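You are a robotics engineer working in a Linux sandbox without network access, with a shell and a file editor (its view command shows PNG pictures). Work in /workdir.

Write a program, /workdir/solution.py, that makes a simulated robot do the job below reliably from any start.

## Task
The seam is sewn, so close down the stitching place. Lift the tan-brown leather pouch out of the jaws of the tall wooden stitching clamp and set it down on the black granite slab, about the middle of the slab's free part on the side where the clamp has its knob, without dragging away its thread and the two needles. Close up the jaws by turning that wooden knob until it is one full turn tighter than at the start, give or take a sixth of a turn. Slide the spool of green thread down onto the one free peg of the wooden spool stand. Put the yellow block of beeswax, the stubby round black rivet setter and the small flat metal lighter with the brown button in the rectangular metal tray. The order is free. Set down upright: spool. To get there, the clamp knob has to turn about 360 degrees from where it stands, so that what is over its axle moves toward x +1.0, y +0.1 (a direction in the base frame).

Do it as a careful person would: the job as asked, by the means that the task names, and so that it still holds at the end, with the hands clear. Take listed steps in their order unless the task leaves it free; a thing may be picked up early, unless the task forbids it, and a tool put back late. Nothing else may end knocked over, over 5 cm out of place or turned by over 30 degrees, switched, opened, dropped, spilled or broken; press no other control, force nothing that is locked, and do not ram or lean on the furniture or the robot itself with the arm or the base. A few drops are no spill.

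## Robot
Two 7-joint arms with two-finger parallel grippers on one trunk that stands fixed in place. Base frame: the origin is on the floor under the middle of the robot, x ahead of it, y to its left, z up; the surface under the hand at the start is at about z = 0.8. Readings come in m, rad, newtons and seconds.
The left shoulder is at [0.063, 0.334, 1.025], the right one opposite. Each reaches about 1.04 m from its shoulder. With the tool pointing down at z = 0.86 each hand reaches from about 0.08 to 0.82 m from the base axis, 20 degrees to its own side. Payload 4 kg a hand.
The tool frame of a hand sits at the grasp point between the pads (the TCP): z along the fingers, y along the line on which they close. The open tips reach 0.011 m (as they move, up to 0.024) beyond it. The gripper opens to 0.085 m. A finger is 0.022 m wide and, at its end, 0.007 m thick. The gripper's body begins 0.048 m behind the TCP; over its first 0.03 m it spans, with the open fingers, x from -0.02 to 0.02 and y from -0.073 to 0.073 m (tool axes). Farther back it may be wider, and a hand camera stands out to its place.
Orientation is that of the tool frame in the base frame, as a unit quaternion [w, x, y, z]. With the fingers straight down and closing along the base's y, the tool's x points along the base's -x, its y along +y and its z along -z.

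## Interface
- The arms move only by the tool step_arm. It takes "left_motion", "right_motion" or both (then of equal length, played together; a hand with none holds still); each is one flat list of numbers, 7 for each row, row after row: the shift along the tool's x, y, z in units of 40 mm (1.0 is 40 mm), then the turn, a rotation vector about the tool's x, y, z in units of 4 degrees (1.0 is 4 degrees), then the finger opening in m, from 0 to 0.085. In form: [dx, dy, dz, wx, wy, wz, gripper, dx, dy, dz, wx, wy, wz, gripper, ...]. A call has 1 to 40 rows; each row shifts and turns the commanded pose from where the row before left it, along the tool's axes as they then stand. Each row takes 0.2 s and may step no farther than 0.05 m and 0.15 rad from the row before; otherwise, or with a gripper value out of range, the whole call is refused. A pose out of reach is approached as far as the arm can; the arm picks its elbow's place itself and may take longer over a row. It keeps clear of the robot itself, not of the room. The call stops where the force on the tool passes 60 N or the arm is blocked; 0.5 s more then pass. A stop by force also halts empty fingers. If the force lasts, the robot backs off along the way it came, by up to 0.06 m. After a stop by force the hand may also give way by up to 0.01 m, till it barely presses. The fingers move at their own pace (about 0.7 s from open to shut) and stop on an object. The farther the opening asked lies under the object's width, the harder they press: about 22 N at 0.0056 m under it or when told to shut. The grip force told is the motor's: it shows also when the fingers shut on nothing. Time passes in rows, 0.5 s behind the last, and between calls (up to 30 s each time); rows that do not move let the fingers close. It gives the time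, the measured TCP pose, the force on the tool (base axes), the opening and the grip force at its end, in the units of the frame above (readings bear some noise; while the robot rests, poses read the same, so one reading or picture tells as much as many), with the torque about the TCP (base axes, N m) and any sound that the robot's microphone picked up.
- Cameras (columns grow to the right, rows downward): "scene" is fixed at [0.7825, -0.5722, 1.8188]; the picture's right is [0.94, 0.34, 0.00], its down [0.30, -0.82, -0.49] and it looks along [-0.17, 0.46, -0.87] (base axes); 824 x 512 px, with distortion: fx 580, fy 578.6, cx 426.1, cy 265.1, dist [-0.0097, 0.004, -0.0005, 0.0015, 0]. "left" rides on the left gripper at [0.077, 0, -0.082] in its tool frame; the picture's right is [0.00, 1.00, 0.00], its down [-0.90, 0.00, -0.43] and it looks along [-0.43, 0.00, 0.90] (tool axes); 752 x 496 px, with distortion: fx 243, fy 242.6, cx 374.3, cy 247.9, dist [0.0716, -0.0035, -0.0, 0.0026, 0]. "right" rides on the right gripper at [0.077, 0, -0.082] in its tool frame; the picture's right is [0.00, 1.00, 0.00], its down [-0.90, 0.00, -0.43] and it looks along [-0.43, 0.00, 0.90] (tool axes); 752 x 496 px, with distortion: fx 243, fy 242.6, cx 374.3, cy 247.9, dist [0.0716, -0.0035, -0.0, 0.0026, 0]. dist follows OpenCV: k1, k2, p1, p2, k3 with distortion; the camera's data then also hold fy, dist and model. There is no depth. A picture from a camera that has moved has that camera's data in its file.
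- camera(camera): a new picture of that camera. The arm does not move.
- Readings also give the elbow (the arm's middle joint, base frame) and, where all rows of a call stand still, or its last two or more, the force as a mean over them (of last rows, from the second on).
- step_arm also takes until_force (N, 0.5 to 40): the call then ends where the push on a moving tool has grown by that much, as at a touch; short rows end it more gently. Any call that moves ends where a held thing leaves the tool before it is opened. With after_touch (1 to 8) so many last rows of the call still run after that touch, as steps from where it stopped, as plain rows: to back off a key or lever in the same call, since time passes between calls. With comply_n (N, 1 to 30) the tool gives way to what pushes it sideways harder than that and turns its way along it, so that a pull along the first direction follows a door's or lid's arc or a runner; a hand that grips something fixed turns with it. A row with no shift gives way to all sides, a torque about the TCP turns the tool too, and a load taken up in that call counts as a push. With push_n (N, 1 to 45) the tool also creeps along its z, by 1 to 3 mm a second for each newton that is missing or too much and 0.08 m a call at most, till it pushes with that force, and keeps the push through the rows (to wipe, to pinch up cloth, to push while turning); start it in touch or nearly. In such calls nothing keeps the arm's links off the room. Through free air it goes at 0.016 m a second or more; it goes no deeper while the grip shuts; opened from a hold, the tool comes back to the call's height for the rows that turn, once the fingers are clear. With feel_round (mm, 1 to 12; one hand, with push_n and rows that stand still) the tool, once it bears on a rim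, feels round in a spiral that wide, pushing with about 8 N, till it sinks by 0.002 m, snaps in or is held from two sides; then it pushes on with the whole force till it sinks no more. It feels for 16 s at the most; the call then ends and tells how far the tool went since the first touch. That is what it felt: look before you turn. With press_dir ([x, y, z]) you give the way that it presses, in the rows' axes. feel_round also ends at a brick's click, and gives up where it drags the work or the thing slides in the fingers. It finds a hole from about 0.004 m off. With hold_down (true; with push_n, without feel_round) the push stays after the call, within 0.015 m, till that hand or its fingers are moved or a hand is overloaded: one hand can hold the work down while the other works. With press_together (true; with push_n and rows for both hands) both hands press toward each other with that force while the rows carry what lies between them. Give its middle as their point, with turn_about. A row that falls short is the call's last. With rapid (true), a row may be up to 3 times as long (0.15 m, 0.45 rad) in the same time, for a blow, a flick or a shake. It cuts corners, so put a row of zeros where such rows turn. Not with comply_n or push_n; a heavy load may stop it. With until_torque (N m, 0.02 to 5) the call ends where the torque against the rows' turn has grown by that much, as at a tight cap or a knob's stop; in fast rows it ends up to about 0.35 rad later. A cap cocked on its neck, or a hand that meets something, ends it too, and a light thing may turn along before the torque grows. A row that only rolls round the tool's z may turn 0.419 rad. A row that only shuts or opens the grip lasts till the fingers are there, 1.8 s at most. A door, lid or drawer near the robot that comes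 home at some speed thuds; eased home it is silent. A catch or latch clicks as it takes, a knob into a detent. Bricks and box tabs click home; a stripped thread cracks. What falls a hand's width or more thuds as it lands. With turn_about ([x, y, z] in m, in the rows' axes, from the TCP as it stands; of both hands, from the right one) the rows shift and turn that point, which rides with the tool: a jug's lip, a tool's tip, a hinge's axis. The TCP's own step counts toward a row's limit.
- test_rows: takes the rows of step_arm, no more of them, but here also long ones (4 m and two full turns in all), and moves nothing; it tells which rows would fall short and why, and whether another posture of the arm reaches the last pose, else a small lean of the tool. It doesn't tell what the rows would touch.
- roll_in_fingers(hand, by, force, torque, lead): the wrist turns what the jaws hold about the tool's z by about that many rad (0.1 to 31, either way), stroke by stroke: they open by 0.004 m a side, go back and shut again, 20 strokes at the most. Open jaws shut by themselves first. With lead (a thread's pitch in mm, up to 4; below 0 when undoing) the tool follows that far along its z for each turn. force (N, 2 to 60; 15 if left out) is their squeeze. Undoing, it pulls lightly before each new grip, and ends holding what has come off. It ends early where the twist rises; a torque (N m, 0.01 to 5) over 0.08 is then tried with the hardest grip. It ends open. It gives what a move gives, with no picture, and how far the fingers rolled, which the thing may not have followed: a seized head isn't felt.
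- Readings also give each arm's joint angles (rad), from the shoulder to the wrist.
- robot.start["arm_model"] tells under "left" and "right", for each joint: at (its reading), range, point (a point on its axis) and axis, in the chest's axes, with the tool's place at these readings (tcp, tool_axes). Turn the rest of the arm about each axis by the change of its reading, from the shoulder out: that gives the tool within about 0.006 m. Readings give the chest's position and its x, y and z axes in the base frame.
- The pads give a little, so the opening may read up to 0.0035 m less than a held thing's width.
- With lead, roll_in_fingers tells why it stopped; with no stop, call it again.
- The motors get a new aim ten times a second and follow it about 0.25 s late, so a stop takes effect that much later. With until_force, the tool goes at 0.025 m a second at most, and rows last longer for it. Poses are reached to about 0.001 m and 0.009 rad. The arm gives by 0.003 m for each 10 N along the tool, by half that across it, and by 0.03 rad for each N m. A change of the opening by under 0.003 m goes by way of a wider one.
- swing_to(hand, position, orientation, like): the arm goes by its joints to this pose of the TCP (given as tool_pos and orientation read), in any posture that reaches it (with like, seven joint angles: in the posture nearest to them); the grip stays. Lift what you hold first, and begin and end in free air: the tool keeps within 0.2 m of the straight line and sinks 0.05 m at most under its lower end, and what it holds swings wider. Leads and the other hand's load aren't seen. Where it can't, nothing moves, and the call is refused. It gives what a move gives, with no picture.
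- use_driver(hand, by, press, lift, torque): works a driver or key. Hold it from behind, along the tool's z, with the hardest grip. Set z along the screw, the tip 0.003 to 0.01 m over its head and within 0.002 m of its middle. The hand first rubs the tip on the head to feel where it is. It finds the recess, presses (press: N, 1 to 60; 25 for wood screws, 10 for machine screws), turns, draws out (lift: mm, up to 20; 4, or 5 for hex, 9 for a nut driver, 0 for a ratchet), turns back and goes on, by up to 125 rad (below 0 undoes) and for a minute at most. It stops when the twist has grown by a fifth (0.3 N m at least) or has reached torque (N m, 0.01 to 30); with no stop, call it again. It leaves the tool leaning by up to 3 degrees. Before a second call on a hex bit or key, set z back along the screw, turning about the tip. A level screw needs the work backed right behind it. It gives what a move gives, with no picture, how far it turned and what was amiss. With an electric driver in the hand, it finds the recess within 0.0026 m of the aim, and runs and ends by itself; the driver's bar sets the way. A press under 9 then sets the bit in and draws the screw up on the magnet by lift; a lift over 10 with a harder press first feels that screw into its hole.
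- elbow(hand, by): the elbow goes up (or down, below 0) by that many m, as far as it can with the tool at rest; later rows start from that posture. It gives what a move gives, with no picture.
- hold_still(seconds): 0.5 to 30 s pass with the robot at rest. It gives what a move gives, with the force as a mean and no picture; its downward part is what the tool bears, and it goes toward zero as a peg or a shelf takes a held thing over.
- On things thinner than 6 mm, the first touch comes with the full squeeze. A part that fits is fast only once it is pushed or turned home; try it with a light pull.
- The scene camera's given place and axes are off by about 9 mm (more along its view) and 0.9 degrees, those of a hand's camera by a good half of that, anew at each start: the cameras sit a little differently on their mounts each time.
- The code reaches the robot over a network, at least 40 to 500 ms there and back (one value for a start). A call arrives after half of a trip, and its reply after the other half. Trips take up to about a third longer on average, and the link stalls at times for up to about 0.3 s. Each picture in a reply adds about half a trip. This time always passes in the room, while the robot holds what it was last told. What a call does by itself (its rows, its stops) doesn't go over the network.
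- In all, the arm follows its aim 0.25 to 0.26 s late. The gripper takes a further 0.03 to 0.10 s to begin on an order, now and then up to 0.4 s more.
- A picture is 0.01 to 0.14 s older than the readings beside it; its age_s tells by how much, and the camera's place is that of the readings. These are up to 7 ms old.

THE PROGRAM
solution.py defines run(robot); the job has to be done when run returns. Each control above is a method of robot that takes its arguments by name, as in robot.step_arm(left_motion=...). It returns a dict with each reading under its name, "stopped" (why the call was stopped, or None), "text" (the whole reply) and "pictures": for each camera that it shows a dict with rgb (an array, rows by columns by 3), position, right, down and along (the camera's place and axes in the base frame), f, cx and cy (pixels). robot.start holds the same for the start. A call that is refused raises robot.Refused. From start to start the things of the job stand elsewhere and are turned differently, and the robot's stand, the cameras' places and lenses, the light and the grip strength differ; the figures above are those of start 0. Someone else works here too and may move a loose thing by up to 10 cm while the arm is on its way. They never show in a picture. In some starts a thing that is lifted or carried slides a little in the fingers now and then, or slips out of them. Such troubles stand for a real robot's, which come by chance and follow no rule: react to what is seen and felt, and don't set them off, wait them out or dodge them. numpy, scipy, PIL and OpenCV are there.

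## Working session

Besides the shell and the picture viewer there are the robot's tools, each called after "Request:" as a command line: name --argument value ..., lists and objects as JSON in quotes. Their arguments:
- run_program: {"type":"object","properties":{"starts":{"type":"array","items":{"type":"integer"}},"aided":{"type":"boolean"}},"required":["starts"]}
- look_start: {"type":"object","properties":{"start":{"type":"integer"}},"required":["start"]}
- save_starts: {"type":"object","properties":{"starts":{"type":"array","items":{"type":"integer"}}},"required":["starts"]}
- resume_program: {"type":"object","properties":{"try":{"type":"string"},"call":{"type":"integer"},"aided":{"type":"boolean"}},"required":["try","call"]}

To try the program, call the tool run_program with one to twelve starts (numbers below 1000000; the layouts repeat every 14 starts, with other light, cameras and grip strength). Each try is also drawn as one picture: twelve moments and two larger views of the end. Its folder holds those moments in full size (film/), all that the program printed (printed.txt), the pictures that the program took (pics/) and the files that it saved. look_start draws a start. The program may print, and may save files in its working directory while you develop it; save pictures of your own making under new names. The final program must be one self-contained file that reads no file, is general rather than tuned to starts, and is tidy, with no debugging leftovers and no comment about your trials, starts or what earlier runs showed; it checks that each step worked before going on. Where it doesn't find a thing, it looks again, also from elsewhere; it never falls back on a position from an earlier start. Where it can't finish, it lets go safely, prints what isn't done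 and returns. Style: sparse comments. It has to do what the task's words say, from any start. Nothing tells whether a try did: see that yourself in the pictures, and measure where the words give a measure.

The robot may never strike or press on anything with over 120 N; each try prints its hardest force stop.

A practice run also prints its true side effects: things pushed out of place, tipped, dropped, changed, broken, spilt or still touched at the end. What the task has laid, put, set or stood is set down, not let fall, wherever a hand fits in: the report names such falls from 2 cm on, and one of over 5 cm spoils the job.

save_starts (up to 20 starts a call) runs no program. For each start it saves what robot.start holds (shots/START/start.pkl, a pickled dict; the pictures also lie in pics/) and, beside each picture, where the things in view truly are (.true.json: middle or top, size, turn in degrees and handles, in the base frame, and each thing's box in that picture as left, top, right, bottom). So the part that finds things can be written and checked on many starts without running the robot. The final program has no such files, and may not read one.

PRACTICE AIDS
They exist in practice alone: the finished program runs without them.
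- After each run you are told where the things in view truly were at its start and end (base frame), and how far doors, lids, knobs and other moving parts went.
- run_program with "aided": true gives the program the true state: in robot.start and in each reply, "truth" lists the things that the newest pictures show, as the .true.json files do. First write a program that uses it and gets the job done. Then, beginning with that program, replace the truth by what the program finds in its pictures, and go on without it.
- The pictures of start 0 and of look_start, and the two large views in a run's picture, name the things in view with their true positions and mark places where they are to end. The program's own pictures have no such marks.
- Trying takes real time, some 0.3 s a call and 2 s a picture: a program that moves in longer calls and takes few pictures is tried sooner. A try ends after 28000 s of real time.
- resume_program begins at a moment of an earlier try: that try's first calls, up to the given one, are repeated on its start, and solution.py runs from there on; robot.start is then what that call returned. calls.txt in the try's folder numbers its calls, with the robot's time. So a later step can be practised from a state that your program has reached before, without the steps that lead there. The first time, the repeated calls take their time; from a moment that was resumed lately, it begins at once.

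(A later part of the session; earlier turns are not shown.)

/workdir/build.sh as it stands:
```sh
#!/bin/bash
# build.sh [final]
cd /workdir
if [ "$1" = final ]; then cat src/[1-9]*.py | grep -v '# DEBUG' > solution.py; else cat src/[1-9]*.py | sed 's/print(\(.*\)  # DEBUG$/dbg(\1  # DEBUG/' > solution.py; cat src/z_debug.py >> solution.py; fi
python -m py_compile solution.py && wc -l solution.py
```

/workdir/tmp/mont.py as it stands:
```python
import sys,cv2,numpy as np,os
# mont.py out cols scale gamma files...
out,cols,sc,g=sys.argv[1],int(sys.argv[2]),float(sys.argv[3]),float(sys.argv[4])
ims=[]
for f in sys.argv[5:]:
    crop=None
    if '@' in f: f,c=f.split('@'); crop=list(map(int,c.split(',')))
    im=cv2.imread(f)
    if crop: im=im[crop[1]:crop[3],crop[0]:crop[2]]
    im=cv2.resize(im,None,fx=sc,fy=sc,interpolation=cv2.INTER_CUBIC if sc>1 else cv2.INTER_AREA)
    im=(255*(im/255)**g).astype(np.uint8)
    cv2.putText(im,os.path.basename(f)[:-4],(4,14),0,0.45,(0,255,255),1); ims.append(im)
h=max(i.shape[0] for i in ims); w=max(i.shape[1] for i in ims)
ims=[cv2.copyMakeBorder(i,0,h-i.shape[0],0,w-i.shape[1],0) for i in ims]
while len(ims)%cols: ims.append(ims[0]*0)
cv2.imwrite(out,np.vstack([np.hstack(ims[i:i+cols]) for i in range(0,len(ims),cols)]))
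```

```bash
cd /workdir && cat src/45_looks.py src/50_bench.py; cat src/z_drop2.py src/z_debug.py
```

```text
BLACK, STEEL, YELLOW = (-1.3, -0.1, -0.15), (-0.3, -0.1, -0.3), (-0.4, 0.42, 1.45)
WHITE, HOLE, GREEN = (-0.05, -0.12, -0.08), (-1.0, -0.05, 0.1), (-1.0, -0.7, -0.1)
WOOD, LEATHER = (-0.55, 0.45, 0.45), (-0.4, 1.15, 1.5)
PEGS = 0.06 * (np.arange(6) - 2.5)


def black(light, red, yellow):
    return (light < -0.55) & (abs(red + 0.08) < 0.28) & (abs(yellow + 0.35) < 0.7)


def grey(light, red, yellow):
    return (red < 0.03) & (red > -0.45) & (yellow < -0.03) & (yellow > -0.7)


def drab(light, red, yellow):
    return (abs(red) < 0.35) & (abs(yellow + 0.1) < 0.5)


def wooden(light, red, yellow):
    return (light < -0.2) & (light > -1.1) & (red > 0.12) & (red < 0.7) & (yellow > 0.1) & (yellow < 0.9)


def waxen(light, red, yellow):
    return (yellow > 0.9) & (red < 0.45 * yellow)


def white(light, red, yellow):
    return (light > -0.6) & (red < 0.03)


def bare(light, red, yellow):
    return (light > -0.3) & (abs(red) < 0.2) & (abs(yellow) < 0.3)


def green(light, red, yellow):
    return (red < -0.3) & (light < -0.4)


def tanned(light, red, yellow):
    return (red > 0.7) & (yellow > 0.8)


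SLAB = Pattern(0.275, 0.005, np.pi, 0, black, (plate(0.304, 0.455, 0.008), BLACK))
FOOT = Pattern(0.107, 0.003, np.pi, 1, wooden, (plate(0.127, 0.169), WOOD))
BOARD = Pattern(0.194, 0.004, np.pi, 1, None, (plate(0.38, 0.07, 0.003), WOOD))
TRAY = Pattern(0.078, 0.003, np.pi, 1, grey, (plate(0.125, 0.085, 0.009), BLACK))
FLANGE = Pattern(0.021, 0.0015, 0, 0.7, white, (disc(0.041), (0.2, -0.12, -0.08)), (disc(0.0125), HOLE))
WAX = Pattern(0.03, 0.003, np.pi, 0, waxen, (plate(0.05, 0.03, 0.003), YELLOW))
WAX_EDGE = Pattern(0.027, 0.003, np.pi, 0, waxen, (plate(0.05, 0.018, 0.003), YELLOW))
WAX_END = Pattern(0.018, 0.002, np.pi, 0, waxen, (plate(0.03, 0.018, 0.003), YELLOW))
LIGHTERS = {side: Pattern(0.025, 0.0017, 2 * np.pi, 0.7, drab, (plate(0.041, 0.0145), STEEL),
                          (plate(0.013, 0.0145, at=(-0.014, 0)), BLACK), (plate(0.008, 0.009, at=(0.0167, 0.0065 * side)), BLACK))
            for side in (1, -1)}
SETTER = Pattern(0.025, 0.002, 2 * np.pi, 0.4, black, (plate(0.044, 0.012), BLACK), (plate(0.025, 0.0195, at=(-0.0105, 0)), BLACK))
BARREL = Pattern(0.031, 0.002, np.pi, 0.4, None, (plate(0.047, 0.041), WHITE), (plate(0.039, 0.041), (0, 0, 0)), (plate(0.039, 0.036), GREEN))
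FLAT_POUCH = Pattern(0.06, 0.003, np.pi, 1, tanned, (plate(0.107, 0.052, 0.003), LEATHER))
STAR = Pattern(0.031, 0.0012, 72 * DEG, 1, None, (star, WOOD), (disc(0.0205), BLACK))
SEAM = Pattern(0.05, 0.001, 2 * np.pi, 1, None, (bent_strip, WOOD))

# One way for a loose thing to lie: its pattern and that pattern's height, the score that counts as found, its size,
# its grips and how far above its base the finger tips stay.
Rest = namedtuple("Rest", "pattern plane least size grips tips", defaults=(0.0025,))
Grip = namedtuple("Grip", "width turn along across cost tilts", defaults=(0, 0, 0, 0, (0, 12, 22, 32)))
TOPPLED = Rest(BARREL, 0.022, 0.5, (0.047, 0.041, 0.041),
               [Grip(0.04, tilts=(-35, -28)), Grip(0.04, cost=9, tilts=(0, 12, 22)), Grip(0.047, 90, cost=9, tilts=(0, 12))])
# The first is the usual way; the others are looked for only after a fall.
RESTS = {
    "setter": [Rest(SETTER, 0.01, 0.6, (0.044, 0.0195, 0.0195),
                    [Grip(0.0195, along=-0.007)] + [Grip(0.044, 90, across=k, cost=1) for k in (0, 0.004, -0.004)])],
    "lighter": [Rest(pattern, 0.011, 0.5, (0.042, 0.02, 0.013), [Grip(0.0145, along=-0.004), Grip(0.042, 90, across=-0.003 * side, cost=9)])
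                for side, pattern in LIGHTERS.items()],
    "wax": [Rest(WAX, 0.013, 0.55, (0.05, 0.03, 0.018), [Grip(0.03), Grip(0.05, 90, cost=3)]),
            Rest(WAX_EDGE, 0.025, 0.55, (0.05, 0.018, 0.03), [Grip(0.018), Grip(0.05, 90, cost=3)]),
            Rest(WAX_END, 0.045, 0.55, (0.03, 0.018, 0.05), [Grip(0.018), Grip(0.03, 90)], 0.016)],
    "spool": [Rest(FLANGE, 0.047, 0.58, (0.041, 0.041, 0.047), [Grip(0.041, turn) for turn in range(0, 180, 15)], 0.013), TOPPLED],
    "pouch": [Rest(FLAT_POUCH, 0.009, 0.5, (0.108, 0.052, 0.012),
                   [Grip(0.052, along=k, cost=10 * abs(k), tilts=(0, 12, 22, 32, 42, 52)) for k in (0, 0.015, -0.015, 0.03, -0.03)])],
}
def standing(match, size, floor):
    return Solid(at_height(match.p, floor + size[2] / 2), size, rot(UP * match.angle))


class Bench:
    """What is known of the things on the bench."""

    def __init__(self):
        self.level = self.slab = self.clamp = self.stand = self.tray = None
        self.free_peg = self.spool_foot = None
        self.loose, self.rests = {}, {}
        self.stowed, self.fallen = {}, set()

    def middle(self, height):
        return np.array([0.55, 0.1, self.level + height])

    def fill_in(self, views):
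        """Find whatever is not known yet."""
        if self.slab is None:
            self.find_slab(views)
        if self.slab and self.clamp is None:
            self.find_clamp(views)
        if self.stand is None:
            self.find_stand(views)
        if self.tray is None:
            self.find_tray(views)

    def find_slab(self, views):
        match = SLAB.find(views, self.middle(0.03) + [0.25, 0, 0], 0.45)[0]
        if match.score > 0.4:
            self.slab = standing(match, (0.304, 0.455, 0.03), self.level)

    def refine_slab(self, view):
        match = SLAB.find([view], self.slab.centre + UP * 0.015, 0.004, self.slab.yaw)[0]
        if apart(match.p, self.slab.centre) < 0.008:
            self.slab = standing(match, self.slab.half * 2, self.level)

    def find_clamp(self, views):
        """The clamp stands by the slab and leans over it; its own frame has its origin in the knob."""
        views = [view.without([self.slab]) for view in views]
        for match in FOOT.find(views, at_height(self.slab.centre, self.level + 0.017), 0.36, count=6):
            ahead = bearing(self.slab.centre - match.p)
            if match.score > 0.25 and self.slab.distance(match.p) < 0.13 and abs(wrap(match.angle - ahead, np.pi)) < 0.7:
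                axes = rot(UP * (ahead + wrap(match.angle - ahead, np.pi)))
                self.clamp = Solid(match.p + axes @ [0.0955, -0.0505, 0.063], (0.064, 0.028, 0.064), axes)
                return

    def find_stand(self, views):
        match = BOARD.find(views, self.middle(0.014), 0.55)[0]
        stand = standing(match, (0.38, 0.07, 0.014), self.level)
        tops = [stand.centre + stand.axes @ [along, 0, 0.054] for along in PEGS]
        free = [i for i, top in enumerate(tops) if FLANGE.find(views, top, 0.004)[0].score < 0.45]
        if match.score > 0.55 and len(free) <= 1:
            self.stand, self.free_peg = stand, free[0] if free else None

    def peg(self, i):
        """Where a peg stands on the board."""
        return self.stand.centre + self.stand.axes @ [PEGS[i], 0, 0.007]

    def refine_stand(self, view):
        """Set the stand's place by the spools next to the free peg."""
        others = sorted(range(len(PEGS)), key=lambda i: abs(i - self.free_peg))[1:3]
        tops = [self.peg(i) + UP * 0.047 for i in others]
        shifts = [match.p - top for top in tops for match in FLANGE.find([view], top, 0.006) if match.score > 0.5]
        if shifts:
            self.stand.centre += np.mean(shifts, axis=0)
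        return bool(shifts)

    def find_tray(self, views, reach=None):
        """Find the tray anywhere, or again within reach of where it was."""
        origin = self.tray.centre + UP * 0.015 if reach else self.middle(0.03)
        match = TRAY.find(views, origin, reach or 0.6)[0]
        print('  tray', round(match.score, 2), (match.p - origin).round(4))  # DEBUG
        found = match.score > (0.4 if reach and apart(match.p, origin) < 0.008 else 0.6)
        if found:
            before = self.tray.yaw if self.tray else bearing(match.p - [0.06, -0.33, 0]) - np.pi / 2
            self.tray = standing(match._replace(angle=before + wrap(match.angle - before, np.pi)), (0.13, 0.09, 0.03), self.level)
        return found

    def ways_to_lie(self, name):
        return RESTS[name] if name in self.fallen else RESTS[name][:1]

    def find_stowed(self, name, view):
        """Tells whether a thing is seen inside the tray, and notes where it lies there."""
        tray, floor, laid = self.tray, self.level + 0.004, self.stowed.get(name)
        others = [solid for other, solid in self.stowed.items() if other != name]
        for rest in self.ways_to_lie(name):
            for match in rest.pattern.outlined().find([view], at_height(tray.centre, floor + rest.plane), 0.055, count=4):
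                solid = standing(match, rest.size, floor).seen_from(tray.centre, tray.axes)
                least = rest.least + (-0.15 if laid and apart(laid.centre, solid.centre) < 0.012 else 0.05)
                inside = (abs(solid.centre[:2]) < tray.half[:2] - 0.007).all()
                print('  in tray', name, round(match.score, 2), solid.centre[:2].round(3))  # DEBUG
                if match.score > least and inside and all(other.distance(solid.centre) > 0 for other in others):
                    self.stowed[name] = solid
                    self.loose.pop(name, None)
                    return True
        return False

    def floor_at(self, p):
        """The height of what a thing would lie on at this place."""
        beneath = filter(None, [self.slab, self.stand, self.clamp and self.foot()])
        return max([self.level] + [solid.top for solid in beneath if solid.distance(at_height(p, solid.centre[2])) < 0])

    def hiding(self, name, floor):
        """The known things that might be taken for a loose one on this floor."""
        known = [self.slab if floor < self.level + 0.02 else None, self.tray] + self.stand_parts()[1:]
        return list(filter(None, known)) + [solid for other, solid in self.loose.items() if other != name]

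    def find_loose(self, name, views, near=None, reach=0.6):
        found = []
        for floor in (self.level, self.slab.top)[:1 + (name in self.fallen)]:
            masked = [view.without(self.hiding(name, floor)) for view in views]
            for rest in self.ways_to_lie(name):
                pattern = rest.pattern if floor == self.level else rest.pattern.outlined()
                for match in pattern.find(masked, at_height(self.middle(0) if near is None else near, floor + rest.plane), reach, count=3):
                    rise = self.floor_at(match.p) - floor
                    if 0 < rise < 0.02:
                        match = pattern.outlined().find(masked, match.p + UP * rise, 0.012)[0]
                    if 0 <= rise < 0.02:
                        found.append((match.score - rest.least, match, rest))
        print('  find', name, [(round(m.score, 2), m.p.round(4).tolist(), round(m.angle / DEG), RESTS[name].index(r)) for _, m, r in sorted(found, key=lambda f: -f[0])[:2]])  # DEBUG
        for margin, match, rest in sorted(found, key=lambda f: -f[0]):
            if margin > 0 and self.is_the(name, match, rest, views):
                if rest is TOPPLED and self.spool_foot is not None:  # its ends look alike, but the top points away from where it fell
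                    ahead = bearing(match.p - self.spool_foot)
                    match = match._replace(angle=ahead + wrap(match.angle - ahead, np.pi))
                    print('  top', (match.p - self.spool_foot).round(3), round(match.angle / DEG))  # DEBUG
                self.loose[name], self.rests[name] = standing(match, rest.size, match.p[2] - rest.plane), rest
                return True
        return False

    def is_the(self, name, match, rest, views):
        """Tell a thing from others of its kind: the pouch by its place, the spool by its thread."""
        if name == "pouch":
            return self.slab.distance(match.p) < 0.1
        if rest is TOPPLED:
            return green(*tones_at(views, match.p[None] + UP * 0.015)[0])
        return name != "spool" or len(views) == 1 or any(
            green(*view.tone_at(match.p + unit(at_height(view.p - match.p, 0)) * 0.017 - np.outer([0.022, 0.028, 0.034], UP)))
            for view in views)

    def stand_parts(self):
        if self.stand is None:
            return []
        return [self.stand] + [self.stand.part((along, 0, 0.031), (0.01, 0.01, 0.048) if i == self.free_peg else (0.041, 0.041, 0.048))
                               for i, along in enumerate(PEGS)]

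    def foot(self):
        return self.clamp.part((-0.0955, 0.0505, -0.0715), (0.127, 0.169, 0.017))

    def clamp_parts(self):
        if self.clamp is None:
            return []
        jaws = self.clamp.part((0.04, 0.048, 0.055), (0.34, 0.072, 0.055))
        jaws.axes = jaws.axes @ rot([0, -45 * DEG, 0])
        return [self.clamp, jaws, self.foot(), self.clamp.part((-0.065, 0.048, -0.045), (0.08, 0.135, 0.06)),
                self.clamp.part((0.145, 0.044, 0.172), (0.11, 0.045, 0.07))]

    def room_in_tray(self, points):
        """How far points, given in the tray's frame, are from its walls and from what lies in it."""
        room = np.where(points[..., 2] < 0.018, -plate(0.124, 0.084, 0.007)(points[..., 0], points[..., 1]), 1)
        return functools.reduce(np.minimum, (solid.distance(points) for solid in self.stowed.values()), room)

    def solids(self, but=None):
        loose = [solid for name, solid in self.loose.items() if name != but]
        return list(filter(None, [self.slab, self.tray])) + self.clamp_parts() + self.stand_parts() + loose




import random
_path = Arm.path
_drops = []
_topples = []
_take = Hands.take
def take(self, name, grasp):
    if self.bench.rests[name] is TOPPLED: _topples.append(1)
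    return _take(self, name, grasp)
Hands.take = take
def path(self, poses, **o):
    if self.load and self.load.name == 'spool' and len(_drops) < 6 and len(poses) > 5 and not o.get('until_force') and self.R[2, 2] < -0.9 and not _topples:
        k = random.randint(len(poses) // 3, len(poses) - 3)
        _drops.append(k)
        rows = []
        p0, R0 = self.aim
        for i, (p, R) in enumerate(poses[:k + 2]):
            rows.append(np.r_[R0.T @ (p - p0) / 0.04, rotvec(R0.T @ R) / (4 * DEG), 0 if i < k else 0.05])
            p0, R0 = p, R
        self.read(self.robot.step_arm(**{self.side + '_motion': np.ravel(rows[:40]).tolist()}))
        self.aim = p0, R0
        dbg('  DROP spool', poses[k][0].round(3), k, len(poses))
        self.fingers(0)
        raise Trouble('the held thing left the tool')
    return _path(self, poses, **o)
Arm.path = path
def run(robot):
    job = Job(robot)
    job.attempt("find", job.look_round)
    for _ in range(4):
        if job.attempt("put the spool on its peg", job.seat_spool):
            break
    else:
        print('NOT DONE')
    for arm in job.arms:
        job.attempt("back", functools.partial(job.park, arm))


def dbg(*a):
    with open('dbg.txt', 'a') as f:
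        print(*a, file=f)
np.set_printoptions(suppress=True, linewidth=200)
import pickle
_look = Arm.look
_looks = []
def look(self):
    held = self.load and (self.load.solid.centre, self.load.solid.half, self.load.solid.axes)
    _looks.append((self.side, self.p, self.R, self.width, self.mount, held))
    pickle.dump(_looks, open('looks.pkl', 'wb'))
    dbg('    [pic', len(_looks) - 1, self.side + ']') if len(_looks) > 10 else None
    return _look(self)
Arm.look = look
```

```bash
cd /workdir && cat src/30_view.py src/35_calib.py src/40_match.py; cat tmp/p.sh tmp/ev.py; ls runs
```

```text
TONES = np.array([[1 / 3, 1 / 3, 1 / 3], [2.5, -2.5, 0], [1, 1, -2]])  # lightness, redness, yellowness against the bench


def box(low, high):
    return np.array([[x, y, z] for x in (low[0], high[0]) for y in (low[1], high[1]) for z in (low[2], high[2])])


def camera_axes(picture):
    u, _, vt = np.linalg.svd(np.column_stack([picture["right"], picture["down"], picture["along"]]))
    return u @ vt


class View:
    """A picture of a hand camera with its geometry."""

    def __init__(self, picture, tool, opening, mount):
        self.rgb = np.ascontiguousarray(picture["rgb"], np.uint8)
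        self.given = tool[0] + tool[1] @ CAMERA, camera_axes(picture)
        f = picture["f"]
        self.K = np.array([[f, 0, picture["cx"]], [0, picture.get("fy", f), picture["cy"]], [0, 0, 1]], float)
        self.dist = np.array(picture.get("dist", np.zeros(5)), float)
        self.remount(mount)
        self.clear = np.full(self.rgb.shape[:2], 255, np.uint8)
        tip = tip_reach(opening)
        pad = box((-0.012, opening / 2 - 0.002, tip - 0.04), (0.013, opening / 2 + 0.01, tip + 0.002))
        link = np.r_[box((-0.012, opening / 2 - 0.002, tip - 0.04), (0.016, opening / 2 + 0.016, tip - 0.035)),
                     box((-0.02, 0.015, -0.07), (0.02, 0.075, -0.05))]
        for part in (pad, link, box((-0.03, 0, -0.09), (0.032, 0.04, -0.06))):
            for side in (1, -1):
                corners = self.project(tool[0] + (part * [1, side, 1]) @ tool[1].T)
                cv2.fillConvexPoly(self.clear, cv2.convexHull(corners.astype(np.int32)), 0)
        log = np.log(cv2.GaussianBlur(self.rgb.astype(np.float32), (0, 0), 0.6) + 10)
        seen = log[self.clear > 0][::7]
        light = seen.sum(1)
        self.tone = cv2.transform(log - np.median(seen[light > np.percentile(light, 70)], axis=0), TONES)

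    def remount(self, mount):
        p, R = self.given
        self.p, self.R = p + R @ mount[:3], R @ rot(mount[3:])

    def without(self, solids):
        """The same view, blind where it shows these solids."""
        other, (rows, columns) = copy.copy(self), self.clear.shape
        u, v = np.meshgrid(np.arange(columns // 8 + 2) * 8, np.arange(rows // 8 + 2) * 8)
        sparse = (self.directions(np.dstack([u, v])) @ self.R.T).reshape(u.shape + (3,))
        rays = cv2.warpAffine(sparse, 4 * np.eye(2, 3), (columns // 2 + 1, rows // 2 + 1))
        free = np.ones(rays.shape[:2], np.float32)
        for solid in solids:
            free[solid.hit(self.p, rays)] = 0
        other.clear = self.clear * (cv2.warpAffine(free, 2 * np.eye(2, 3), (columns, rows)) > 0.5)
        return other

    def tone_at(self, points):
        """The median tone at those of the points that are in view."""
        pixels = self.project(np.reshape(points, (-1, 3)))
        tones = sample(self.tone, pixels)[sample(self.clear, pixels) == 255]
        return np.median(tones, axis=0) if len(tones) else np.full(3, np.nan)

    def project(self, points):
        c = (np.asarray(points, float) - self.p) @ self.R
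        z = np.maximum(c[..., 2], 1e-3)
        x, y = np.clip(c[..., 0] / z, -2, 2), np.clip(c[..., 1] / z, -2, 2)
        r = x * x + y * y
        k1, k2, p1, p2, k3 = self.dist
        g = 1 + r * (k1 + r * (k2 + r * k3))
        u = x * g + 2 * p1 * x * y + p2 * (r + 2 * x * x)
        v = y * g + 2 * p2 * x * y + p1 * (r + 2 * y * y)
        return np.stack([self.K[0, 0] * u + self.K[0, 2], self.K[1, 1] * v + self.K[1, 2]], -1)

    def directions(self, pixels):
        pixels = np.asarray(pixels, float).reshape(-1, 1, 2)
        n = cv2.undistortPointsIter(pixels, self.K, self.dist, None, None, (3, 30, 1e-6)).reshape(-1, 2)
        d = np.c_[n, np.ones(len(n))]
        return d / np.linalg.norm(d, axis=1)[:, None]


def tones_at(views, points):
    """The tone at each point, as most of the views show it."""
    tones = np.ma.stack([np.ma.array(sample(view.tone, pixels), mask=np.repeat(sample(view.clear, pixels) < 255, 3))
                         for view in views for pixels in [view.project(points)]])
    return np.ma.median(tones, axis=0).filled(np.nan)


def sample(image, pixels):
    pixels = np.asarray(pixels, np.float32)
    values = cv2.remap(image, pixels.reshape(-1, pixels.shape[-2], 2), None, cv2.INTER_LINEAR)
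    return values.reshape(pixels.shape[:-1] + image.shape[2:])


def calibrate(views):
    """Find how the camera really sits on its mount, and the bench's height, from points seen in several views."""
    sift = cv2.SIFT_create(2000, contrastThreshold=0.012, enable_precise_upscale=True)
    features = []
    for view in views:
        points, codes = sift.detectAndCompute(cv2.cvtColor(view.rgb, cv2.COLOR_RGB2GRAY), view.clear)
        features.append((view.directions([k.pt for k in points]), codes))
    pairs = [(i, j, features[i][0][m.queryIdx], features[j][0][m.trainIdx])
             for i in range(len(views)) for j in range(i)
             for m, second in cv2.BFMatcher().knnMatch(features[i][1], features[j][1], k=2)
             if m.distance < 0.75 * second.distance]
    first, second, ray1, ray2 = map(np.array, zip(*pairs))

    def meet(mount):
        for view in views:
            view.remount(mount)
        P, R = np.array([v.p for v in views]), np.array([v.R for v in views])
        a, b = np.einsum("nij,nj->ni", R[first], ray1), np.einsum("nij,nj->ni", R[second], ray2)
        base, n = P[second] - P[first], np.cross(a, b)
        nn = (n * n).sum(1) + 1e-9
        s, t = (np.cross(base, b) * n).sum(1) / nn, (np.cross(base, a) * n).sum(1) / nn
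        pixels = (base * n).sum(1) / np.sqrt(nn) / np.hypot(s, t) * views[0].K[0, 0]
        height = P[first, 2] + a[:, 2] * s
        return pixels, height, (np.minimum(s, t) > 0.08) & (nn > 0.01) & (height > 0.7)

    mount = np.zeros(6)
    for gate in (15, 4, 1.5):
        pixels, height, sound = meet(mount)
        good = sound & (abs(pixels) < gate)
        mount = least_squares(lambda m: np.r_[meet(m)[0][good], m / 0.03], mount,
                              loss="cauchy", f_scale=gate / 6, x_scale=0.01).x
    pixels, height, _ = meet(mount)
    counts, edges = np.histogram(height[good], np.arange(0.7, 0.9, 0.004))
    level = edges[counts.argmax()] + 0.002
    for _ in range(3):
        level = np.median(height[good & (abs(height - level) < 0.004)])
    return mount, level


def plate(length, width, corner=0.001, at=(0, 0)):
    """Signed distance to a rounded rectangle."""
    def distance(x, y):
        a, b = abs(x - at[0]) - length / 2 + corner, abs(y - at[1]) - width / 2 + corner
        return np.hypot(np.maximum(a, 0), np.maximum(b, 0)) + np.minimum(np.maximum(a, b), 0) - corner
    return distance


def disc(diameter, at=(0, 0)):
    return plate(diameter, diameter, diameter / 2, at)


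def star(x, y):
    return np.hypot(x, y) - 0.0256 - 0.0046 * np.cos(5 * np.arctan2(y, x))


def bent_strip(x, y):
    """The pouch's upper edge, whose free end bends to the side."""
    return plate(0.086, 0.0045, at=(0.005, 0))(x, y - np.maximum(-x, 0) * np.tan(BEND))


Match = namedtuple("Match", "score p angle")


class Pattern:
    """How a thing looks in one plane: patches of colour, and how much their outlines count against their colours."""

    def __init__(self, radius, grain, period, outline, colour, *patches):
        self.radius, self.grain, self.period = radius, grain, period
        self.outline, self.colour, self.patches = outline, colour, patches

    def outlined(self):
        """For use against a ground that is not the bench's."""
        return Pattern(self.radius, self.grain, self.period, 1 if self.outline else 0, self.colour, *self.patches)

    def features(self, image, seen, pixel):
        """Three channels of local contrast and two of edge direction."""
        known = np.dstack([image * seen[..., None], seen])
        near, wide = (cv2.GaussianBlur(known, (0, 0), k * self.grain / pixel) for k in (0.5, 3.5))
        contrast = (near[..., :3] / (near[..., 3:] + 1e-6) - wide[..., :3] / (wide[..., 3:] + 1e-6)) * seen[..., None]
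        image = cv2.GaussianBlur(image, (0, 0), 0.7)
        slope = (cv2.Sobel(image, -1, 1, 0) + 1j * cv2.Sobel(image, -1, 0, 1)) / 8
        twice = (slope * slope).sum(2)
        twice *= cv2.erode(seen, np.ones((3, 3))) / (abs(twice) + (0.003 if pixel >= self.grain else 0.001))
        return np.dstack([contrast, twice.real, twice.imag])

    def drawn(self, angle, pixel):
        n = int((self.radius + 7 * self.grain) / pixel)
        a, b = np.meshgrid(*[np.arange(-n, n + 1, dtype=np.float32) * pixel] * 2)
        cos, sin = float(np.cos(angle)), float(np.sin(angle))
        image, nearest = np.zeros(a.shape + (3,), np.float32), np.inf
        for shape, tone in self.patches:
            distance = shape(a * cos + b * sin, b * cos - a * sin)
            image += np.clip(0.5 - distance / pixel / 1.5, 0, 1)[..., None] * (np.float32(tone) - image)
            nearest = np.minimum(nearest, distance)
        window, inside = np.float32(nearest < 7 * self.grain), np.float32(nearest < -self.grain)
        return np.float32(self.features(image, np.ones_like(window), pixel) * window[..., None]), window, inside / inside.sum()

    def section(self, views, origin, axes, reach, pixel):
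        """The views laid onto a plane and blended, the steep and near ones counting most."""
        size = 2 * (int((self.radius + 7 * self.grain) / pixel) + int(np.ceil(reach / pixel))) + 1
        n = size // 4 + 2
        a, b = np.meshgrid(*[(np.arange(n) * 4 - size // 2) * pixel] * 2)
        points = origin + a[..., None] * axes[:, 0] + b[..., None] * axes[:, 1]
        total, weights = 0, 1e-6
        for view in views:
            weight = ((view.p - origin) @ axes[:, 2]) ** 4 / ((view.p - points) ** 2).sum(2) ** 3
            sparse = np.dstack([view.project(points), weight]).astype(np.float32)
            dense = cv2.warpAffine(sparse, 4 * np.eye(2, 3), (size, size))
            seen, image = np.float32(sample(view.clear, dense[..., :2]) == 255), sample(view.tone, dense[..., :2])
            fits = self.colour(*image.transpose(2, 0, 1)) if self.colour else seen
            weight = (seen * dense[..., 2])[..., None]
            total, weights = total + np.dstack([self.features(image, seen, pixel), fits]) * weight, weights + weight
        return np.float32(total / weights)

    def scan(self, views, origin, axes, reach, angles, pixel, count=1):
        field, volume = self.section(views, origin, axes, reach, pixel), []
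        energy = (field[..., :3] ** 2).sum(2)
        for angle in angles:
            template, window, inside = self.drawn(angle, pixel)
            colours, edges, score = template[..., :3], template[..., 3:], 0
            if self.outline > 0:
                score += self.outline * correlate(field[..., 3:5], edges) / (edges ** 2).sum()
            if self.outline < 1:
                both = (colours ** 2).sum() + correlate(energy, window)
                score += (1 - self.outline) * 2 * correlate(field[..., :3], colours) / both
            volume.append(score * np.minimum(correlate(field[..., 5], inside) / 0.6, 1) if self.colour else score)
        volume = np.array(volume)
        best, found = volume.max(0), []
        for _ in range(count):
            row, column = np.unravel_index(best.argmax(), best.shape)
            k = volume[:, row, column].argmax()
            place = np.array([peak(volume[k, row], column), peak(volume[k, :, column], row)]) - len(best) // 2
            angle = np.interp(peak(volume.max((1, 2)), k) if count == 1 else k, range(len(angles)), angles)
            found.append(Match(float(best[row, column]), origin + axes[:, :2] @ place * pixel, angle))
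            cv2.circle(best, (int(column), int(row)), int(self.radius / pixel), -1, -1)
        return found

    def find(self, views, origin, reach, angle=None, spread=0.0, axes=np.eye(3), count=1):
        """The best matches within reach of the origin, each searched for coarsely and then finely."""
        step = min(2.5 * self.grain / self.radius, self.period / 6)
        if angle is None:
            angle, spread = 0.0, self.period / 2
        turns = int(np.ceil(spread / step)) if step else 0
        rough = self.scan(views, origin, axes, reach, angle + step * np.arange(-turns, turns + 1), self.grain, count)
        fine = np.linspace(-step, step, 7 if step else 1)
        return sorted((self.scan(views, m.p, axes, 2 * self.grain, m.angle + fine, self.grain / 3)[0] for m in rough),
                      key=lambda m: -m.score)


def correlate(image, template):
    return cv2.matchTemplate(np.ascontiguousarray(image), np.ascontiguousarray(template), cv2.TM_CCORR)


def peak(values, i):
    if not 0 < i < len(values) - 1:
        return i
    before, at, after = values[i - 1:i + 2]
    return i + np.clip((after - before) / (2 * max(2 * at - before - after, 1e-9)), -0.5, 0.5)


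#!/bin/bash
# p.sh run cols scale idx[@crop]...
r=$1; c=$2; s=$3; shift 3; fs=($(ls /workdir/runs/$r/pics/*.png | grep -v -e '/000_' -e scene)); a=()
for i in "$@"; do n=${i%%@*}; x=""; [[ $i == *@* ]] && x="@${i#*@}"; a+=("${fs[$n]}$x"); done
python /workdir/tmp/mont.py /workdir/tmp/a.png $c $s 0.8 "${a[@]}"
import glob,re,sys,ast,numpy as np
for f in sorted(glob.glob('runs/*/dbg.txt')):
    if len(sys.argv)>1 and not any(a in f for a in sys.argv[1:]): continue
    first={}; ev=[]; taken=set()
    for l in open(f):
        m=re.match(r'\s+find (\w+) (\[.*\])',l)
        if m:
            try: c=ast.literal_eval(m[2])[0]
            except Exception: continue
            n=m[1]
            if c[0]<0.5 or n in taken or n=='pouch': continue
            p=np.array(c[1][:2])
            if n in first and np.linalg.norm(p-first[n])>0.02: ev.append(f'{n} moved {np.linalg.norm(p-first[n]):.3f}')
            first[n]=p
        m=re.match(r'\s+take (\w+)',l)
        if m: cur=m[1]
        if l.startswith('  grip'): taken.add(cur)
        if l.startswith('!!'): ev.append(l[3:60].strip())
    print(f.split('/')[1],ev[:6])
002_start3
003_start3
004_start3
005_start0
006_start0
006_start4
007_start1
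007_start10
007_start11
007_start12
007_start13
007_start2
007_start3
007_start5
007_start6
007_start7
007_start8
007_start9
008_start3
009_start14
009_start17
009_start25
010_start28
010_start29
010_start30
010_start32
010_start34
010_start36
010_start37
010_start39
011_start42
011_start43
011_start44
011_start45
011_start47
011_start48
011_start49
011_start51
011_start52
011_start53
011_start54
011_start55
012_start45
013_start1
013_start12
013_start45
013_start5
013_start6
013_start9
014_start0
014_start11
014_start2
014_start6
014_start9
015_start140000
015_start140001
015_start140002
015_start140003
015_start140005
015_start140006
015_start140007
015_start140008
015_start140009
015_start140011
015_start140012
015_start140013
016_start0
016_start1
016_start11
016_start13
016_start2
016_start6
016_start8
016_start9
```

```bash
cd /workdir && ./build.sh && cat src/z_drop2.py >> solution.py && python -m py_compile solution.py && for r in runs/016_*; do echo $r; grep -c DROP $r/dbg.txt; tail -3 $r/printed.txt; done
```

```text
1462 solution.py
runs/016_start0
4
While trying to put the spool on its peg: the right arm stopped: stopped in row 26 (right hand): the held thing left the tool; the commanded pose is now the measured one
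While trying to put the spool on its peg: the held thing left the tool
While trying to put the spool on its peg: the right arm stopped: stopped in row 9 (right hand): the held thing left the tool; the commanded pose is now the measured one
runs/016_start1
1
While trying to put the spool on its peg: no room to grip the spool
While trying to put the spool on its peg: no room to grip the spool
NOT DONE
runs/016_start11
3
While trying to put the spool on its peg: the held thing left the tool
While trying to put the spool on its peg: the held thing left the tool
While trying to put the spool on its peg: the held thing left the tool
runs/016_start13
4
While trying to put the spool on its peg: the held thing left the tool
While trying to put the spool on its peg: the held thing left the tool
While trying to put the spool on its peg: the held thing left the tool
runs/016_start2
2
While trying to put the spool on its peg: no room to grip the spool
While trying to put the spool on its peg: no room to grip the spool
NOT DONE
runs/016_start6
4
While trying to put the spool on its peg: the held thing left the tool
While trying to put the spool on its peg: the held thing left the tool
While trying to put the spool on its peg: the held thing left the tool
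runs/016_start8
1
While trying to put the spool on its peg: the held thing left the tool
runs/016_start9
4
While trying to put the spool on its peg: the held thing left the tool
While trying to put the spool on its peg: the held thing left the tool
While trying to put the spool on its peg: the held thing left the tool
```

Request:
run_program --starts '[0,1,2,11,13,6]' --aided true

```text
start 0: the program ran to its end; ended at 267 s after 89 calls; force stops 0; side effects: none; picture: runs/017_start0/film.png
truly, at the start (base frame, m): unstitched key pouch middle [0.905, -0.003, 1.06], turned -87.0 degrees; granite slab east end top [0.96, -0.125, 0.83], turned -90.0 degrees; clamp knob middle [0.76, -0.047, 0.88], turned to 0.0 degrees (shut -660.0, open 1800.0); thread spool middle [0.544, 0.35, 0.823], turned 22.0 degrees; sixth spool peg top [0.45, -0.05, 0.814], turned -90.0 degrees; beeswax block middle [0.649, 0.224, 0.809], turned -83.0 degrees; scrap tray top [0.549, -0.376, 0.804], turned -88.0 degrees; rivet setter middle [0.855, -0.213, 0.81], turned -85.0 degrees; scrap tray middle [0.549, -0.376, 0.815], turned -88.0 degrees; mini lighter middle [0.637, -0.244, 0.806], turned 100.0 degrees; thread spool middle [0.45, 0.07, 0.837], turned -30.0 degrees; thread spool middle [0.45, 0.13, 0.837], turned -50.0 degrees; thread spool middle [0.45, 0.01, 0.837], turned -10.0 degrees; thread spool middle [0.45, 0.19, 0.837], turned -70.0 degrees; spool stand middle [0.45, 0.1, 0.831], turned -90.0 degrees; thread spool middle [0.45, 0.25, 0.837], turned -90.0 degrees
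truly, at the end (base frame, m): unstitched key pouch middle [0.905, -0.003, 1.06], turned -87.0 degrees; granite slab east end top [0.96, -0.125, 0.83], turned -90.0 degrees; clamp knob middle [0.76, -0.047, 0.88], turned to 0.0 degrees (shut -660.0, open 1800.0); thread spool middle [0.452, -0.051, 0.837], turned -177.0 degrees; sixth spool peg top [0.45, -0.05, 0.814], turned -90.0 degrees; beeswax block middle [0.649, 0.224, 0.809], turned -83.0 degrees; scrap tray top [0.549, -0.376, 0.804], turned -88.0 degrees; rivet setter middle [0.855, -0.213, 0.81], turned -85.0 degrees; scrap tray middle [0.549, -0.376, 0.815], turned -88.0 degrees; mini lighter middle [0.637, -0.244, 0.806], turned 100.0 degrees; thread spool middle [0.45, 0.25, 0.837], turned -90.0 degrees
truly, parts that move: clamp knob turns from -660 (shut) to 1800 (open) degrees: 0 at the start, 0 to 0 on the way, 0 at the end; lighter button slides from 0 (shut) to 3 (open) mm: -0 at the start, -0 to -0 on the way, -0 at the end
While trying to put the spool on its peg: the held thing left the tool
While trying to put the spool on its peg: the held thing left the tool

start 1: the program ran to its end; ended at 285 s after 93 calls; force stops 0; side effects: spool tipped; picture: runs/017_start1/film.png
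truly, at the start (base frame, m): unstitched key pouch middle [0.855, 0.147, 1.06], turned -87.0 degrees; granite slab east end top [0.91, 0.025, 0.83], turned -90.0 degrees; clamp knob middle [0.71, 0.103, 0.88], turned to 0.0 degrees (shut -660.0, open 1800.0); thread spool middle [0.523, 0.276, 0.823], turned 69.0 degrees; sixth spool peg top [0.4, 0.1, 0.814], turned -90.0 degrees; beeswax block middle [0.646, 0.358, 0.809], turned 131.0 degrees; scrap tray top [0.42, -0.277, 0.804], turned 166.0 degrees; rivet setter middle [0.805, -0.063, 0.81], turned -85.0 degrees; scrap tray middle [0.42, -0.277, 0.815], turned 166.0 degrees; mini lighter middle [0.356, -0.097, 0.806], turned 60.0 degrees; thread spool middle [0.4, 0.16, 0.837], turned -10.0 degrees; thread spool middle [0.4, 0.22, 0.837], turned -30.0 degrees; thread spool middle [0.4, 0.28, 0.837], turned -50.0 degrees; lighter button middle [0.338, -0.094, 0.806], slid to -0.0 (shut 0.0, open 0.003); spool stand middle [0.4, 0.25, 0.831], turned -90.0 degrees; thread spool middle [0.4, 0.34, 0.837], turned -70.0 degrees
truly, at the end (base frame, m): unstitched key pouch middle [0.855, 0.147, 1.06], turned -87.0 degrees; granite slab east end top [0.91, 0.025, 0.83], turned -90.0 degrees; clamp knob middle [0.71, 0.103, 0.88], turned to 0.0 degrees (shut -660.0, open 1800.0); thread spool middle [0.401, 0.102, 0.837], turned -133.0 degrees; sixth spool peg top [0.4, 0.1, 0.814], turned -90.0 degrees; beeswax block middle [0.646, 0.358, 0.809], turned 131.0 degrees; scrap tray top [0.42, -0.277, 0.804], turned 166.0 degrees; rivet setter middle [0.805, -0.063, 0.81], turned -85.0 degrees; scrap tray middle [0.42, -0.277, 0.815], turned 166.0 degrees; mini lighter middle [0.356, -0.097, 0.806], turned 60.0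 degrees; thread spool middle [0.4, 0.4, 0.837], turned -90.0 degrees; thread spool middle [0.4, 0.34, 0.837], turned -70.0 degrees; thread spool middle [0.4, 0.28, 0.837], turned -50.0 degrees; thread spool middle [0.4, 0.22, 0.837], turned -30.0 degrees; glue brush middle [0.58, 0.55, 0.805], turned -86.0 degrees; spool stand middle [0.4, 0.25, 0.831], turned -90.0 degrees
truly, parts that move: clamp knob turns from -660 (shut) to 1800 (open) degrees: 0 at the start, 0 to 0 on the way, 0 at the end; lighter button slides from 0 (shut) to 3 (open) mm: -0 at the start, -0 to -0 on the way, -0 at the end; moving jaw slides from -6 (shut) to 15 (open) mm: 0 at the start, 0 to 0 on the way, 0 at the end
While trying to put the spool on its peg: the held thing left the tool
While trying to put the spool on its peg: the right arm stopped: stopped in row 24 (right hand): the held thing left the tool; the commanded pose is now the measured one
While trying to put the spool on its peg: it found no way there; nothing moved
While trying to back: it found no way there; nothing moved
While trying to back: it found no way there; nothing moved
While trying to back: it found no way there; nothing moved

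start 2: the program ran to its end; ended at 232 s after 79 calls; force stops 0; side effects: none; picture: runs/017_start2/film.png
truly, at the start (base frame, m): unstitched key pouch middle [0.755, 0.047, 1.06], turned -87.0 degrees; granite slab east end top [0.81, -0.075, 0.83], turned -90.0 degrees; clamp knob middle [0.61, 0.003, 0.88], turned to 0.0 degrees (shut -660.0, open 1800.0); thread spool middle [0.384, 0.11, 0.823], turned -72.0 degrees; sixth spool peg top [0.3, 0.0, 0.814], turned -90.0 degrees; beeswax block middle [0.445, 0.229, 0.809], turned 173.0 degrees; scrap tray top [0.249, -0.294, 0.804], turned 63.0 degrees; rivet setter middle [0.705, -0.163, 0.81], turned -85.0 degrees; scrap tray middle [0.249, -0.294, 0.815], turned 63.0 degrees; mini lighter middle [0.323, -0.064, 0.806], turned 97.0 degrees; thread spool middle [0.3, 0.12, 0.837], turned -30.0 degrees; thread spool middle [0.3, 0.06, 0.837], turned -10.0 degrees; lighter button middle [0.307, -0.073, 0.806], slid to -0.0 (shut 0.0, open 0.003); thread spool middle [0.3, 0.18, 0.837], turned -50.0 degrees; thread spool middle [0.3, 0.24, 0.837], turned -70.0 degrees; spool stand middle [0.3, 0.15, 0.831], turned -90.0 degrees
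truly, at the end (base frame, m): unstitched key pouch middle [0.755, 0.047, 1.06], turned -87.0 degrees; granite slab east end top [0.81, -0.075, 0.83], turned -90.0 degrees; clamp knob middle [0.61, 0.003, 0.88], turned to 0.0 degrees (shut -660.0, open 1800.0); thread spool middle [0.301, 0.0, 0.837], turned -102.0 degrees; sixth spool peg top [0.3, 0.0, 0.814], turned -90.0 degrees; beeswax block middle [0.445, 0.229, 0.809], turned 173.0 degrees; scrap tray top [0.249, -0.294, 0.804], turned 63.0 degrees; rivet setter middle [0.705, -0.163, 0.81], turned -85.0 degrees; scrap tray middle [0.249, -0.294, 0.815], turned 63.0 degrees; mini lighter middle [0.323, -0.064, 0.806], turned 97.0 degrees; sanding block middle [0.505, -0.47, 0.815], turned -85.0 degrees; thread spool middle [0.3, 0.3, 0.837], turned -90.0 degrees; glue brush middle [0.48, 0.45, 0.805], turned -86.0 degrees; wool dauber middle [0.537, -0.343, 0.807], turned 112.0 degrees; thread spool middle [0.3, 0.24, 0.837], turned -70.0 degrees; edge slicker middle [0.538, -0.62, 0.812], turned -8.0 degrees
truly, parts that move: clamp knob turns from -660 (shut) to 1800 (open) degrees: 0 at the start, 0 to 0 on the way, 0 at the end; lighter button slides from 0 (shut) to 3 (open) mm: -0 at the start, -0 to -0 on the way, -0 at the end; moving jaw slides from -6 (shut) to 15 (open) mm: 0 at the start, 0 to 0 on the way, 0 at the end
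While trying to put the spool on its peg: the held thing left the tool

start 11: the program ran to its end; ended at 241 s after 88 calls; force stops 0; side effects: none; picture: runs/017_start11/film.png
truly, at the start (base frame, m): unstitched key pouch middle [0.755, 0.347, 1.06], turned -87.0 degrees; granite slab east end top [0.81, 0.225, 0.83], turned -90.0 degrees; clamp knob middle [0.61, 0.303, 0.88], turned to 0.0 degrees (shut -660.0, open 1800.0); thread spool middle [0.388, 0.446, 0.823], turned -119.0 degrees; sixth spool peg top [0.3, 0.3, 0.814], turned -90.0 degrees; beeswax block middle [0.709, 0.663, 0.809], turned -11.0 degrees; scrap tray top [0.254, 0.158, 0.804], turned -132.0 degrees; rivet setter middle [0.705, 0.137, 0.81], turned -85.0 degrees; scrap tray middle [0.254, 0.158, 0.815], turned -132.0 degrees; mini lighter middle [0.529, 0.131, 0.806], turned 72.0 degrees; thread spool middle [0.3, 0.42, 0.837], turned -30.0 degrees; thread spool middle [0.3, 0.36, 0.837], turned -10.0 degrees; thread spool middle [0.3, 0.48, 0.837], turned -50.0 degrees; wool dauber middle [0.552, 0.006, 0.807], turned 120.0 degrees; thread spool middle [0.3, 0.54, 0.837], turned -70.0 degrees; wool dauber middle [0.537, -0.043, 0.807], turned 112.0 degrees
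truly, at the end (base frame, m): unstitched key pouch middle [0.755, 0.347, 1.06], turned -87.0 degrees; granite slab east end top [0.81, 0.225, 0.83], turned -90.0 degrees; clamp knob middle [0.61, 0.303, 0.88], turned to 0.0 degrees (shut -660.0, open 1800.0); thread spool middle [0.3, 0.3, 0.837], turned -178.0 degrees; sixth spool peg top [0.3, 0.3, 0.814], turned -90.0 degrees; beeswax block middle [0.709, 0.663, 0.809], turned -11.0 degrees; scrap tray top [0.254, 0.158, 0.804], turned -132.0 degrees; rivet setter middle [0.705, 0.137, 0.81], turned -85.0 degrees; scrap tray middle [0.254, 0.158, 0.815], turned -132.0 degrees; mini lighter middle [0.529, 0.131, 0.806], turned 72.0 degrees; thread spool middle [0.3, 0.48, 0.837], turned -50.0 degrees; thread spool middle [0.3, 0.42, 0.837], turned -30.0 degrees; thread spool middle [0.3, 0.54, 0.837], turned -70.0 degrees; thread spool middle [0.3, 0.36, 0.837], turned -10.0 degrees; thread spool middle [0.3, 0.6, 0.837], turned -90.0 degrees; spool stand middle [0.3, 0.45, 0.831], turned -90.0 degrees
truly, parts that move: clamp knob turns from -660 (shut) to 1800 (open) degrees: 0 at the start, 0 to 0 on the way, 0 at the end; moving jaw slides from -6 (shut) to 15 (open) mm: 0 at the start, 0 to 0 on the way, 0 at the end; lighter button slides from 0 (shut) to 3 (open) mm: -0 at the start, -0 to -0 on the way, -0 at the end
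While trying to put the spool on its peg: the held thing left the tool
While trying to put the spool on its peg: the held thing left the tool

start 13: the program ran to its end; ended at 198 s after 70 calls; force stops 0; side effects: spool tipped; picture: runs/017_start13/film.png
truly, at the start (base frame, m): unstitched key pouch middle [0.805, 0.197, 1.06], turned -87.0 degrees; granite slab east end top [0.86, 0.075, 0.83], turned -90.0 degrees; clamp knob middle [0.66, 0.153, 0.88], turned to 0.0 degrees (shut -660.0, open 1800.0); thread spool middle [0.386, 0.563, 0.823], turned 177.0 degrees; sixth spool peg top [0.35, 0.15, 0.814], turned -90.0 degrees; beeswax block middle [0.536, 0.329, 0.809], turned -144.0 degrees; scrap tray top [0.36, -0.145, 0.804], turned 118.0 degrees; rivet setter middle [0.755, -0.013, 0.81], turned -85.0 degrees; scrap tray middle [0.36, -0.145, 0.815], turned 118.0 degrees; mini lighter middle [0.486, -0.059, 0.806], turned 12.0 degrees; thread spool middle [0.35, 0.21, 0.837], turned -10.0 degrees; lighter button middle [0.476, -0.044, 0.806], slid to -0.0 (shut 0.0, open 0.003); thread spool middle [0.35, 0.27, 0.837], turned -30.0 degrees; thread spool middle [0.35, 0.33, 0.837], turned -50.0 degrees; wool dauber middle [0.602, -0.144, 0.807], turned 120.0 degrees; wool dauber middle [0.587, -0.193, 0.807], turned 112.0 degrees
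truly, at the end (base frame, m): unstitched key pouch middle [0.805, 0.197, 1.06], turned -87.0 degrees; granite slab east end top [0.86, 0.075, 0.83], turned -90.0 degrees; clamp knob middle [0.66, 0.153, 0.88], turned to 0.0 degrees (shut -660.0, open 1800.0); thread spool middle [0.351, 0.151, 0.837], turned 92.0 degrees; sixth spool peg top [0.35, 0.15, 0.814], turned -90.0 degrees; beeswax block middle [0.536, 0.329, 0.809], turned -144.0 degrees; scrap tray top [0.36, -0.145, 0.804], turned 118.0 degrees; rivet setter middle [0.755, -0.013, 0.81], turned -85.0 degrees; scrap tray middle [0.36, -0.145, 0.815], turned 118.0 degrees; mini lighter middle [0.486, -0.059, 0.806], turned 12.0 degrees; thread spool middle [0.35, 0.45, 0.837], turned -90.0 degrees; thread spool middle [0.35, 0.39, 0.837], turned -70.0 degrees; thread spool middle [0.35, 0.33, 0.837], turned -50.0 degrees; thread spool middle [0.35, 0.27, 0.837], turned -30.0 degrees; spool stand middle [0.35, 0.3, 0.831], turned -90.0 degrees; glue brush middle [0.53, 0.6, 0.805], turned -86.0 degrees
truly, parts that move: clamp knob turns from -660 (shut) to 1800 (open) degrees: 0 at the start, 0 to 0 on the way, 0 at the end; lighter button slides from 0 (shut) to 3 (open) mm: -0 at the start, -0 to -0 on the way, -0 at the end; moving jaw slides from -6 (shut) to 15 (open) mm: 0 at the start, 0 to 0 on the way, 0 at the end
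While trying to put the spool on its peg: the held thing left the tool

start 6: the program ran to its end; ended at 314 s after 123 calls; force stops 0; side effects: none; picture: runs/017_start6/film.png
truly, at the start (base frame, m): unstitched key pouch middle [0.805, 0.297, 1.06], turned -87.0 degrees; granite slab east end top [0.86, 0.175, 0.83], turned -90.0 degrees; clamp knob middle [0.66, 0.253, 0.88], turned to 0.0 degrees (shut -660.0, open 1800.0); thread spool middle [0.453, 0.671, 0.823], turned -31.0 degrees; sixth spool peg top [0.35, 0.25, 0.814], turned -90.0 degrees; beeswax block middle [0.589, 0.552, 0.809], turned 12.0 degrees; scrap tray top [0.334, -0.061, 0.804], turned -57.0 degrees; rivet setter middle [0.755, 0.087, 0.81], turned -85.0 degrees; scrap tray middle [0.334, -0.061, 0.815], turned -57.0 degrees; mini lighter middle [0.464, -0.142, 0.806], turned -76.0 degrees; thread spool middle [0.35, 0.31, 0.837], turned -10.0 degrees; thread spool middle [0.35, 0.37, 0.837], turned -30.0 degrees; wool dauber middle [0.602, -0.044, 0.807], turned 120.0 degrees; wool dauber middle [0.587, -0.093, 0.807], turned 112.0 degrees; lighter button middle [0.479, -0.131, 0.806], slid to -0.0 (shut 0.0, open 0.003); thread spool middle [0.35, 0.43, 0.837], turned -50.0 degrees
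truly, at the end (base frame, m): unstitched key pouch middle [0.805, 0.297, 1.06], turned -87.0 degrees; granite slab east end top [0.86, 0.175, 0.83], turned -90.0 degrees; clamp knob middle [0.66, 0.253, 0.88], turned to 0.0 degrees (shut -660.0, open 1800.0); thread spool middle [0.35, 0.25, 0.837], turned 93.0 degrees; sixth spool peg top [0.35, 0.25, 0.814], turned -90.0 degrees; beeswax block middle [0.589, 0.552, 0.809], turned 12.0 degrees; scrap tray top [0.334, -0.061, 0.804], turned -57.0 degrees; rivet setter middle [0.755, 0.087, 0.81], turned -85.0 degrees; scrap tray middle [0.334, -0.061, 0.815], turned -57.0 degrees; mini lighter middle [0.464, -0.142, 0.806], turned -76.0 degrees; thread spool middle [0.35, 0.49, 0.837], turned -70.0 degrees; thread spool middle [0.35, 0.43, 0.837], turned -50.0 degrees; thread spool middle [0.35, 0.55, 0.837], turned -90.0 degrees; thread spool middle [0.35, 0.37, 0.837], turned -30.0 degrees; spool stand middle [0.35, 0.4, 0.831], turned -90.0 degrees; thread spool middle [0.35, 0.31, 0.837], turned -10.0 degrees
truly, parts that move: clamp knob turns from -660 (shut) to 1800 (open) degrees: 0 at the start, 0 to 0 on the way, 0 at the end; lighter button slides from 0 (shut) to 3 (open) mm: -0 at the start, -0 to -0 on the way, -0 at the end; moving jaw slides from -6 (shut) to 15 (open) mm: 0 at the start, 0 to 0 on the way, 0 at the end
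While trying to put the spool on its peg: the held thing left the tool
While trying to put the spool on its peg: the held thing left the tool
While trying to put the spool on its peg: the held thing left the tool
While trying to put the spool on its peg: the held thing left the tool
```

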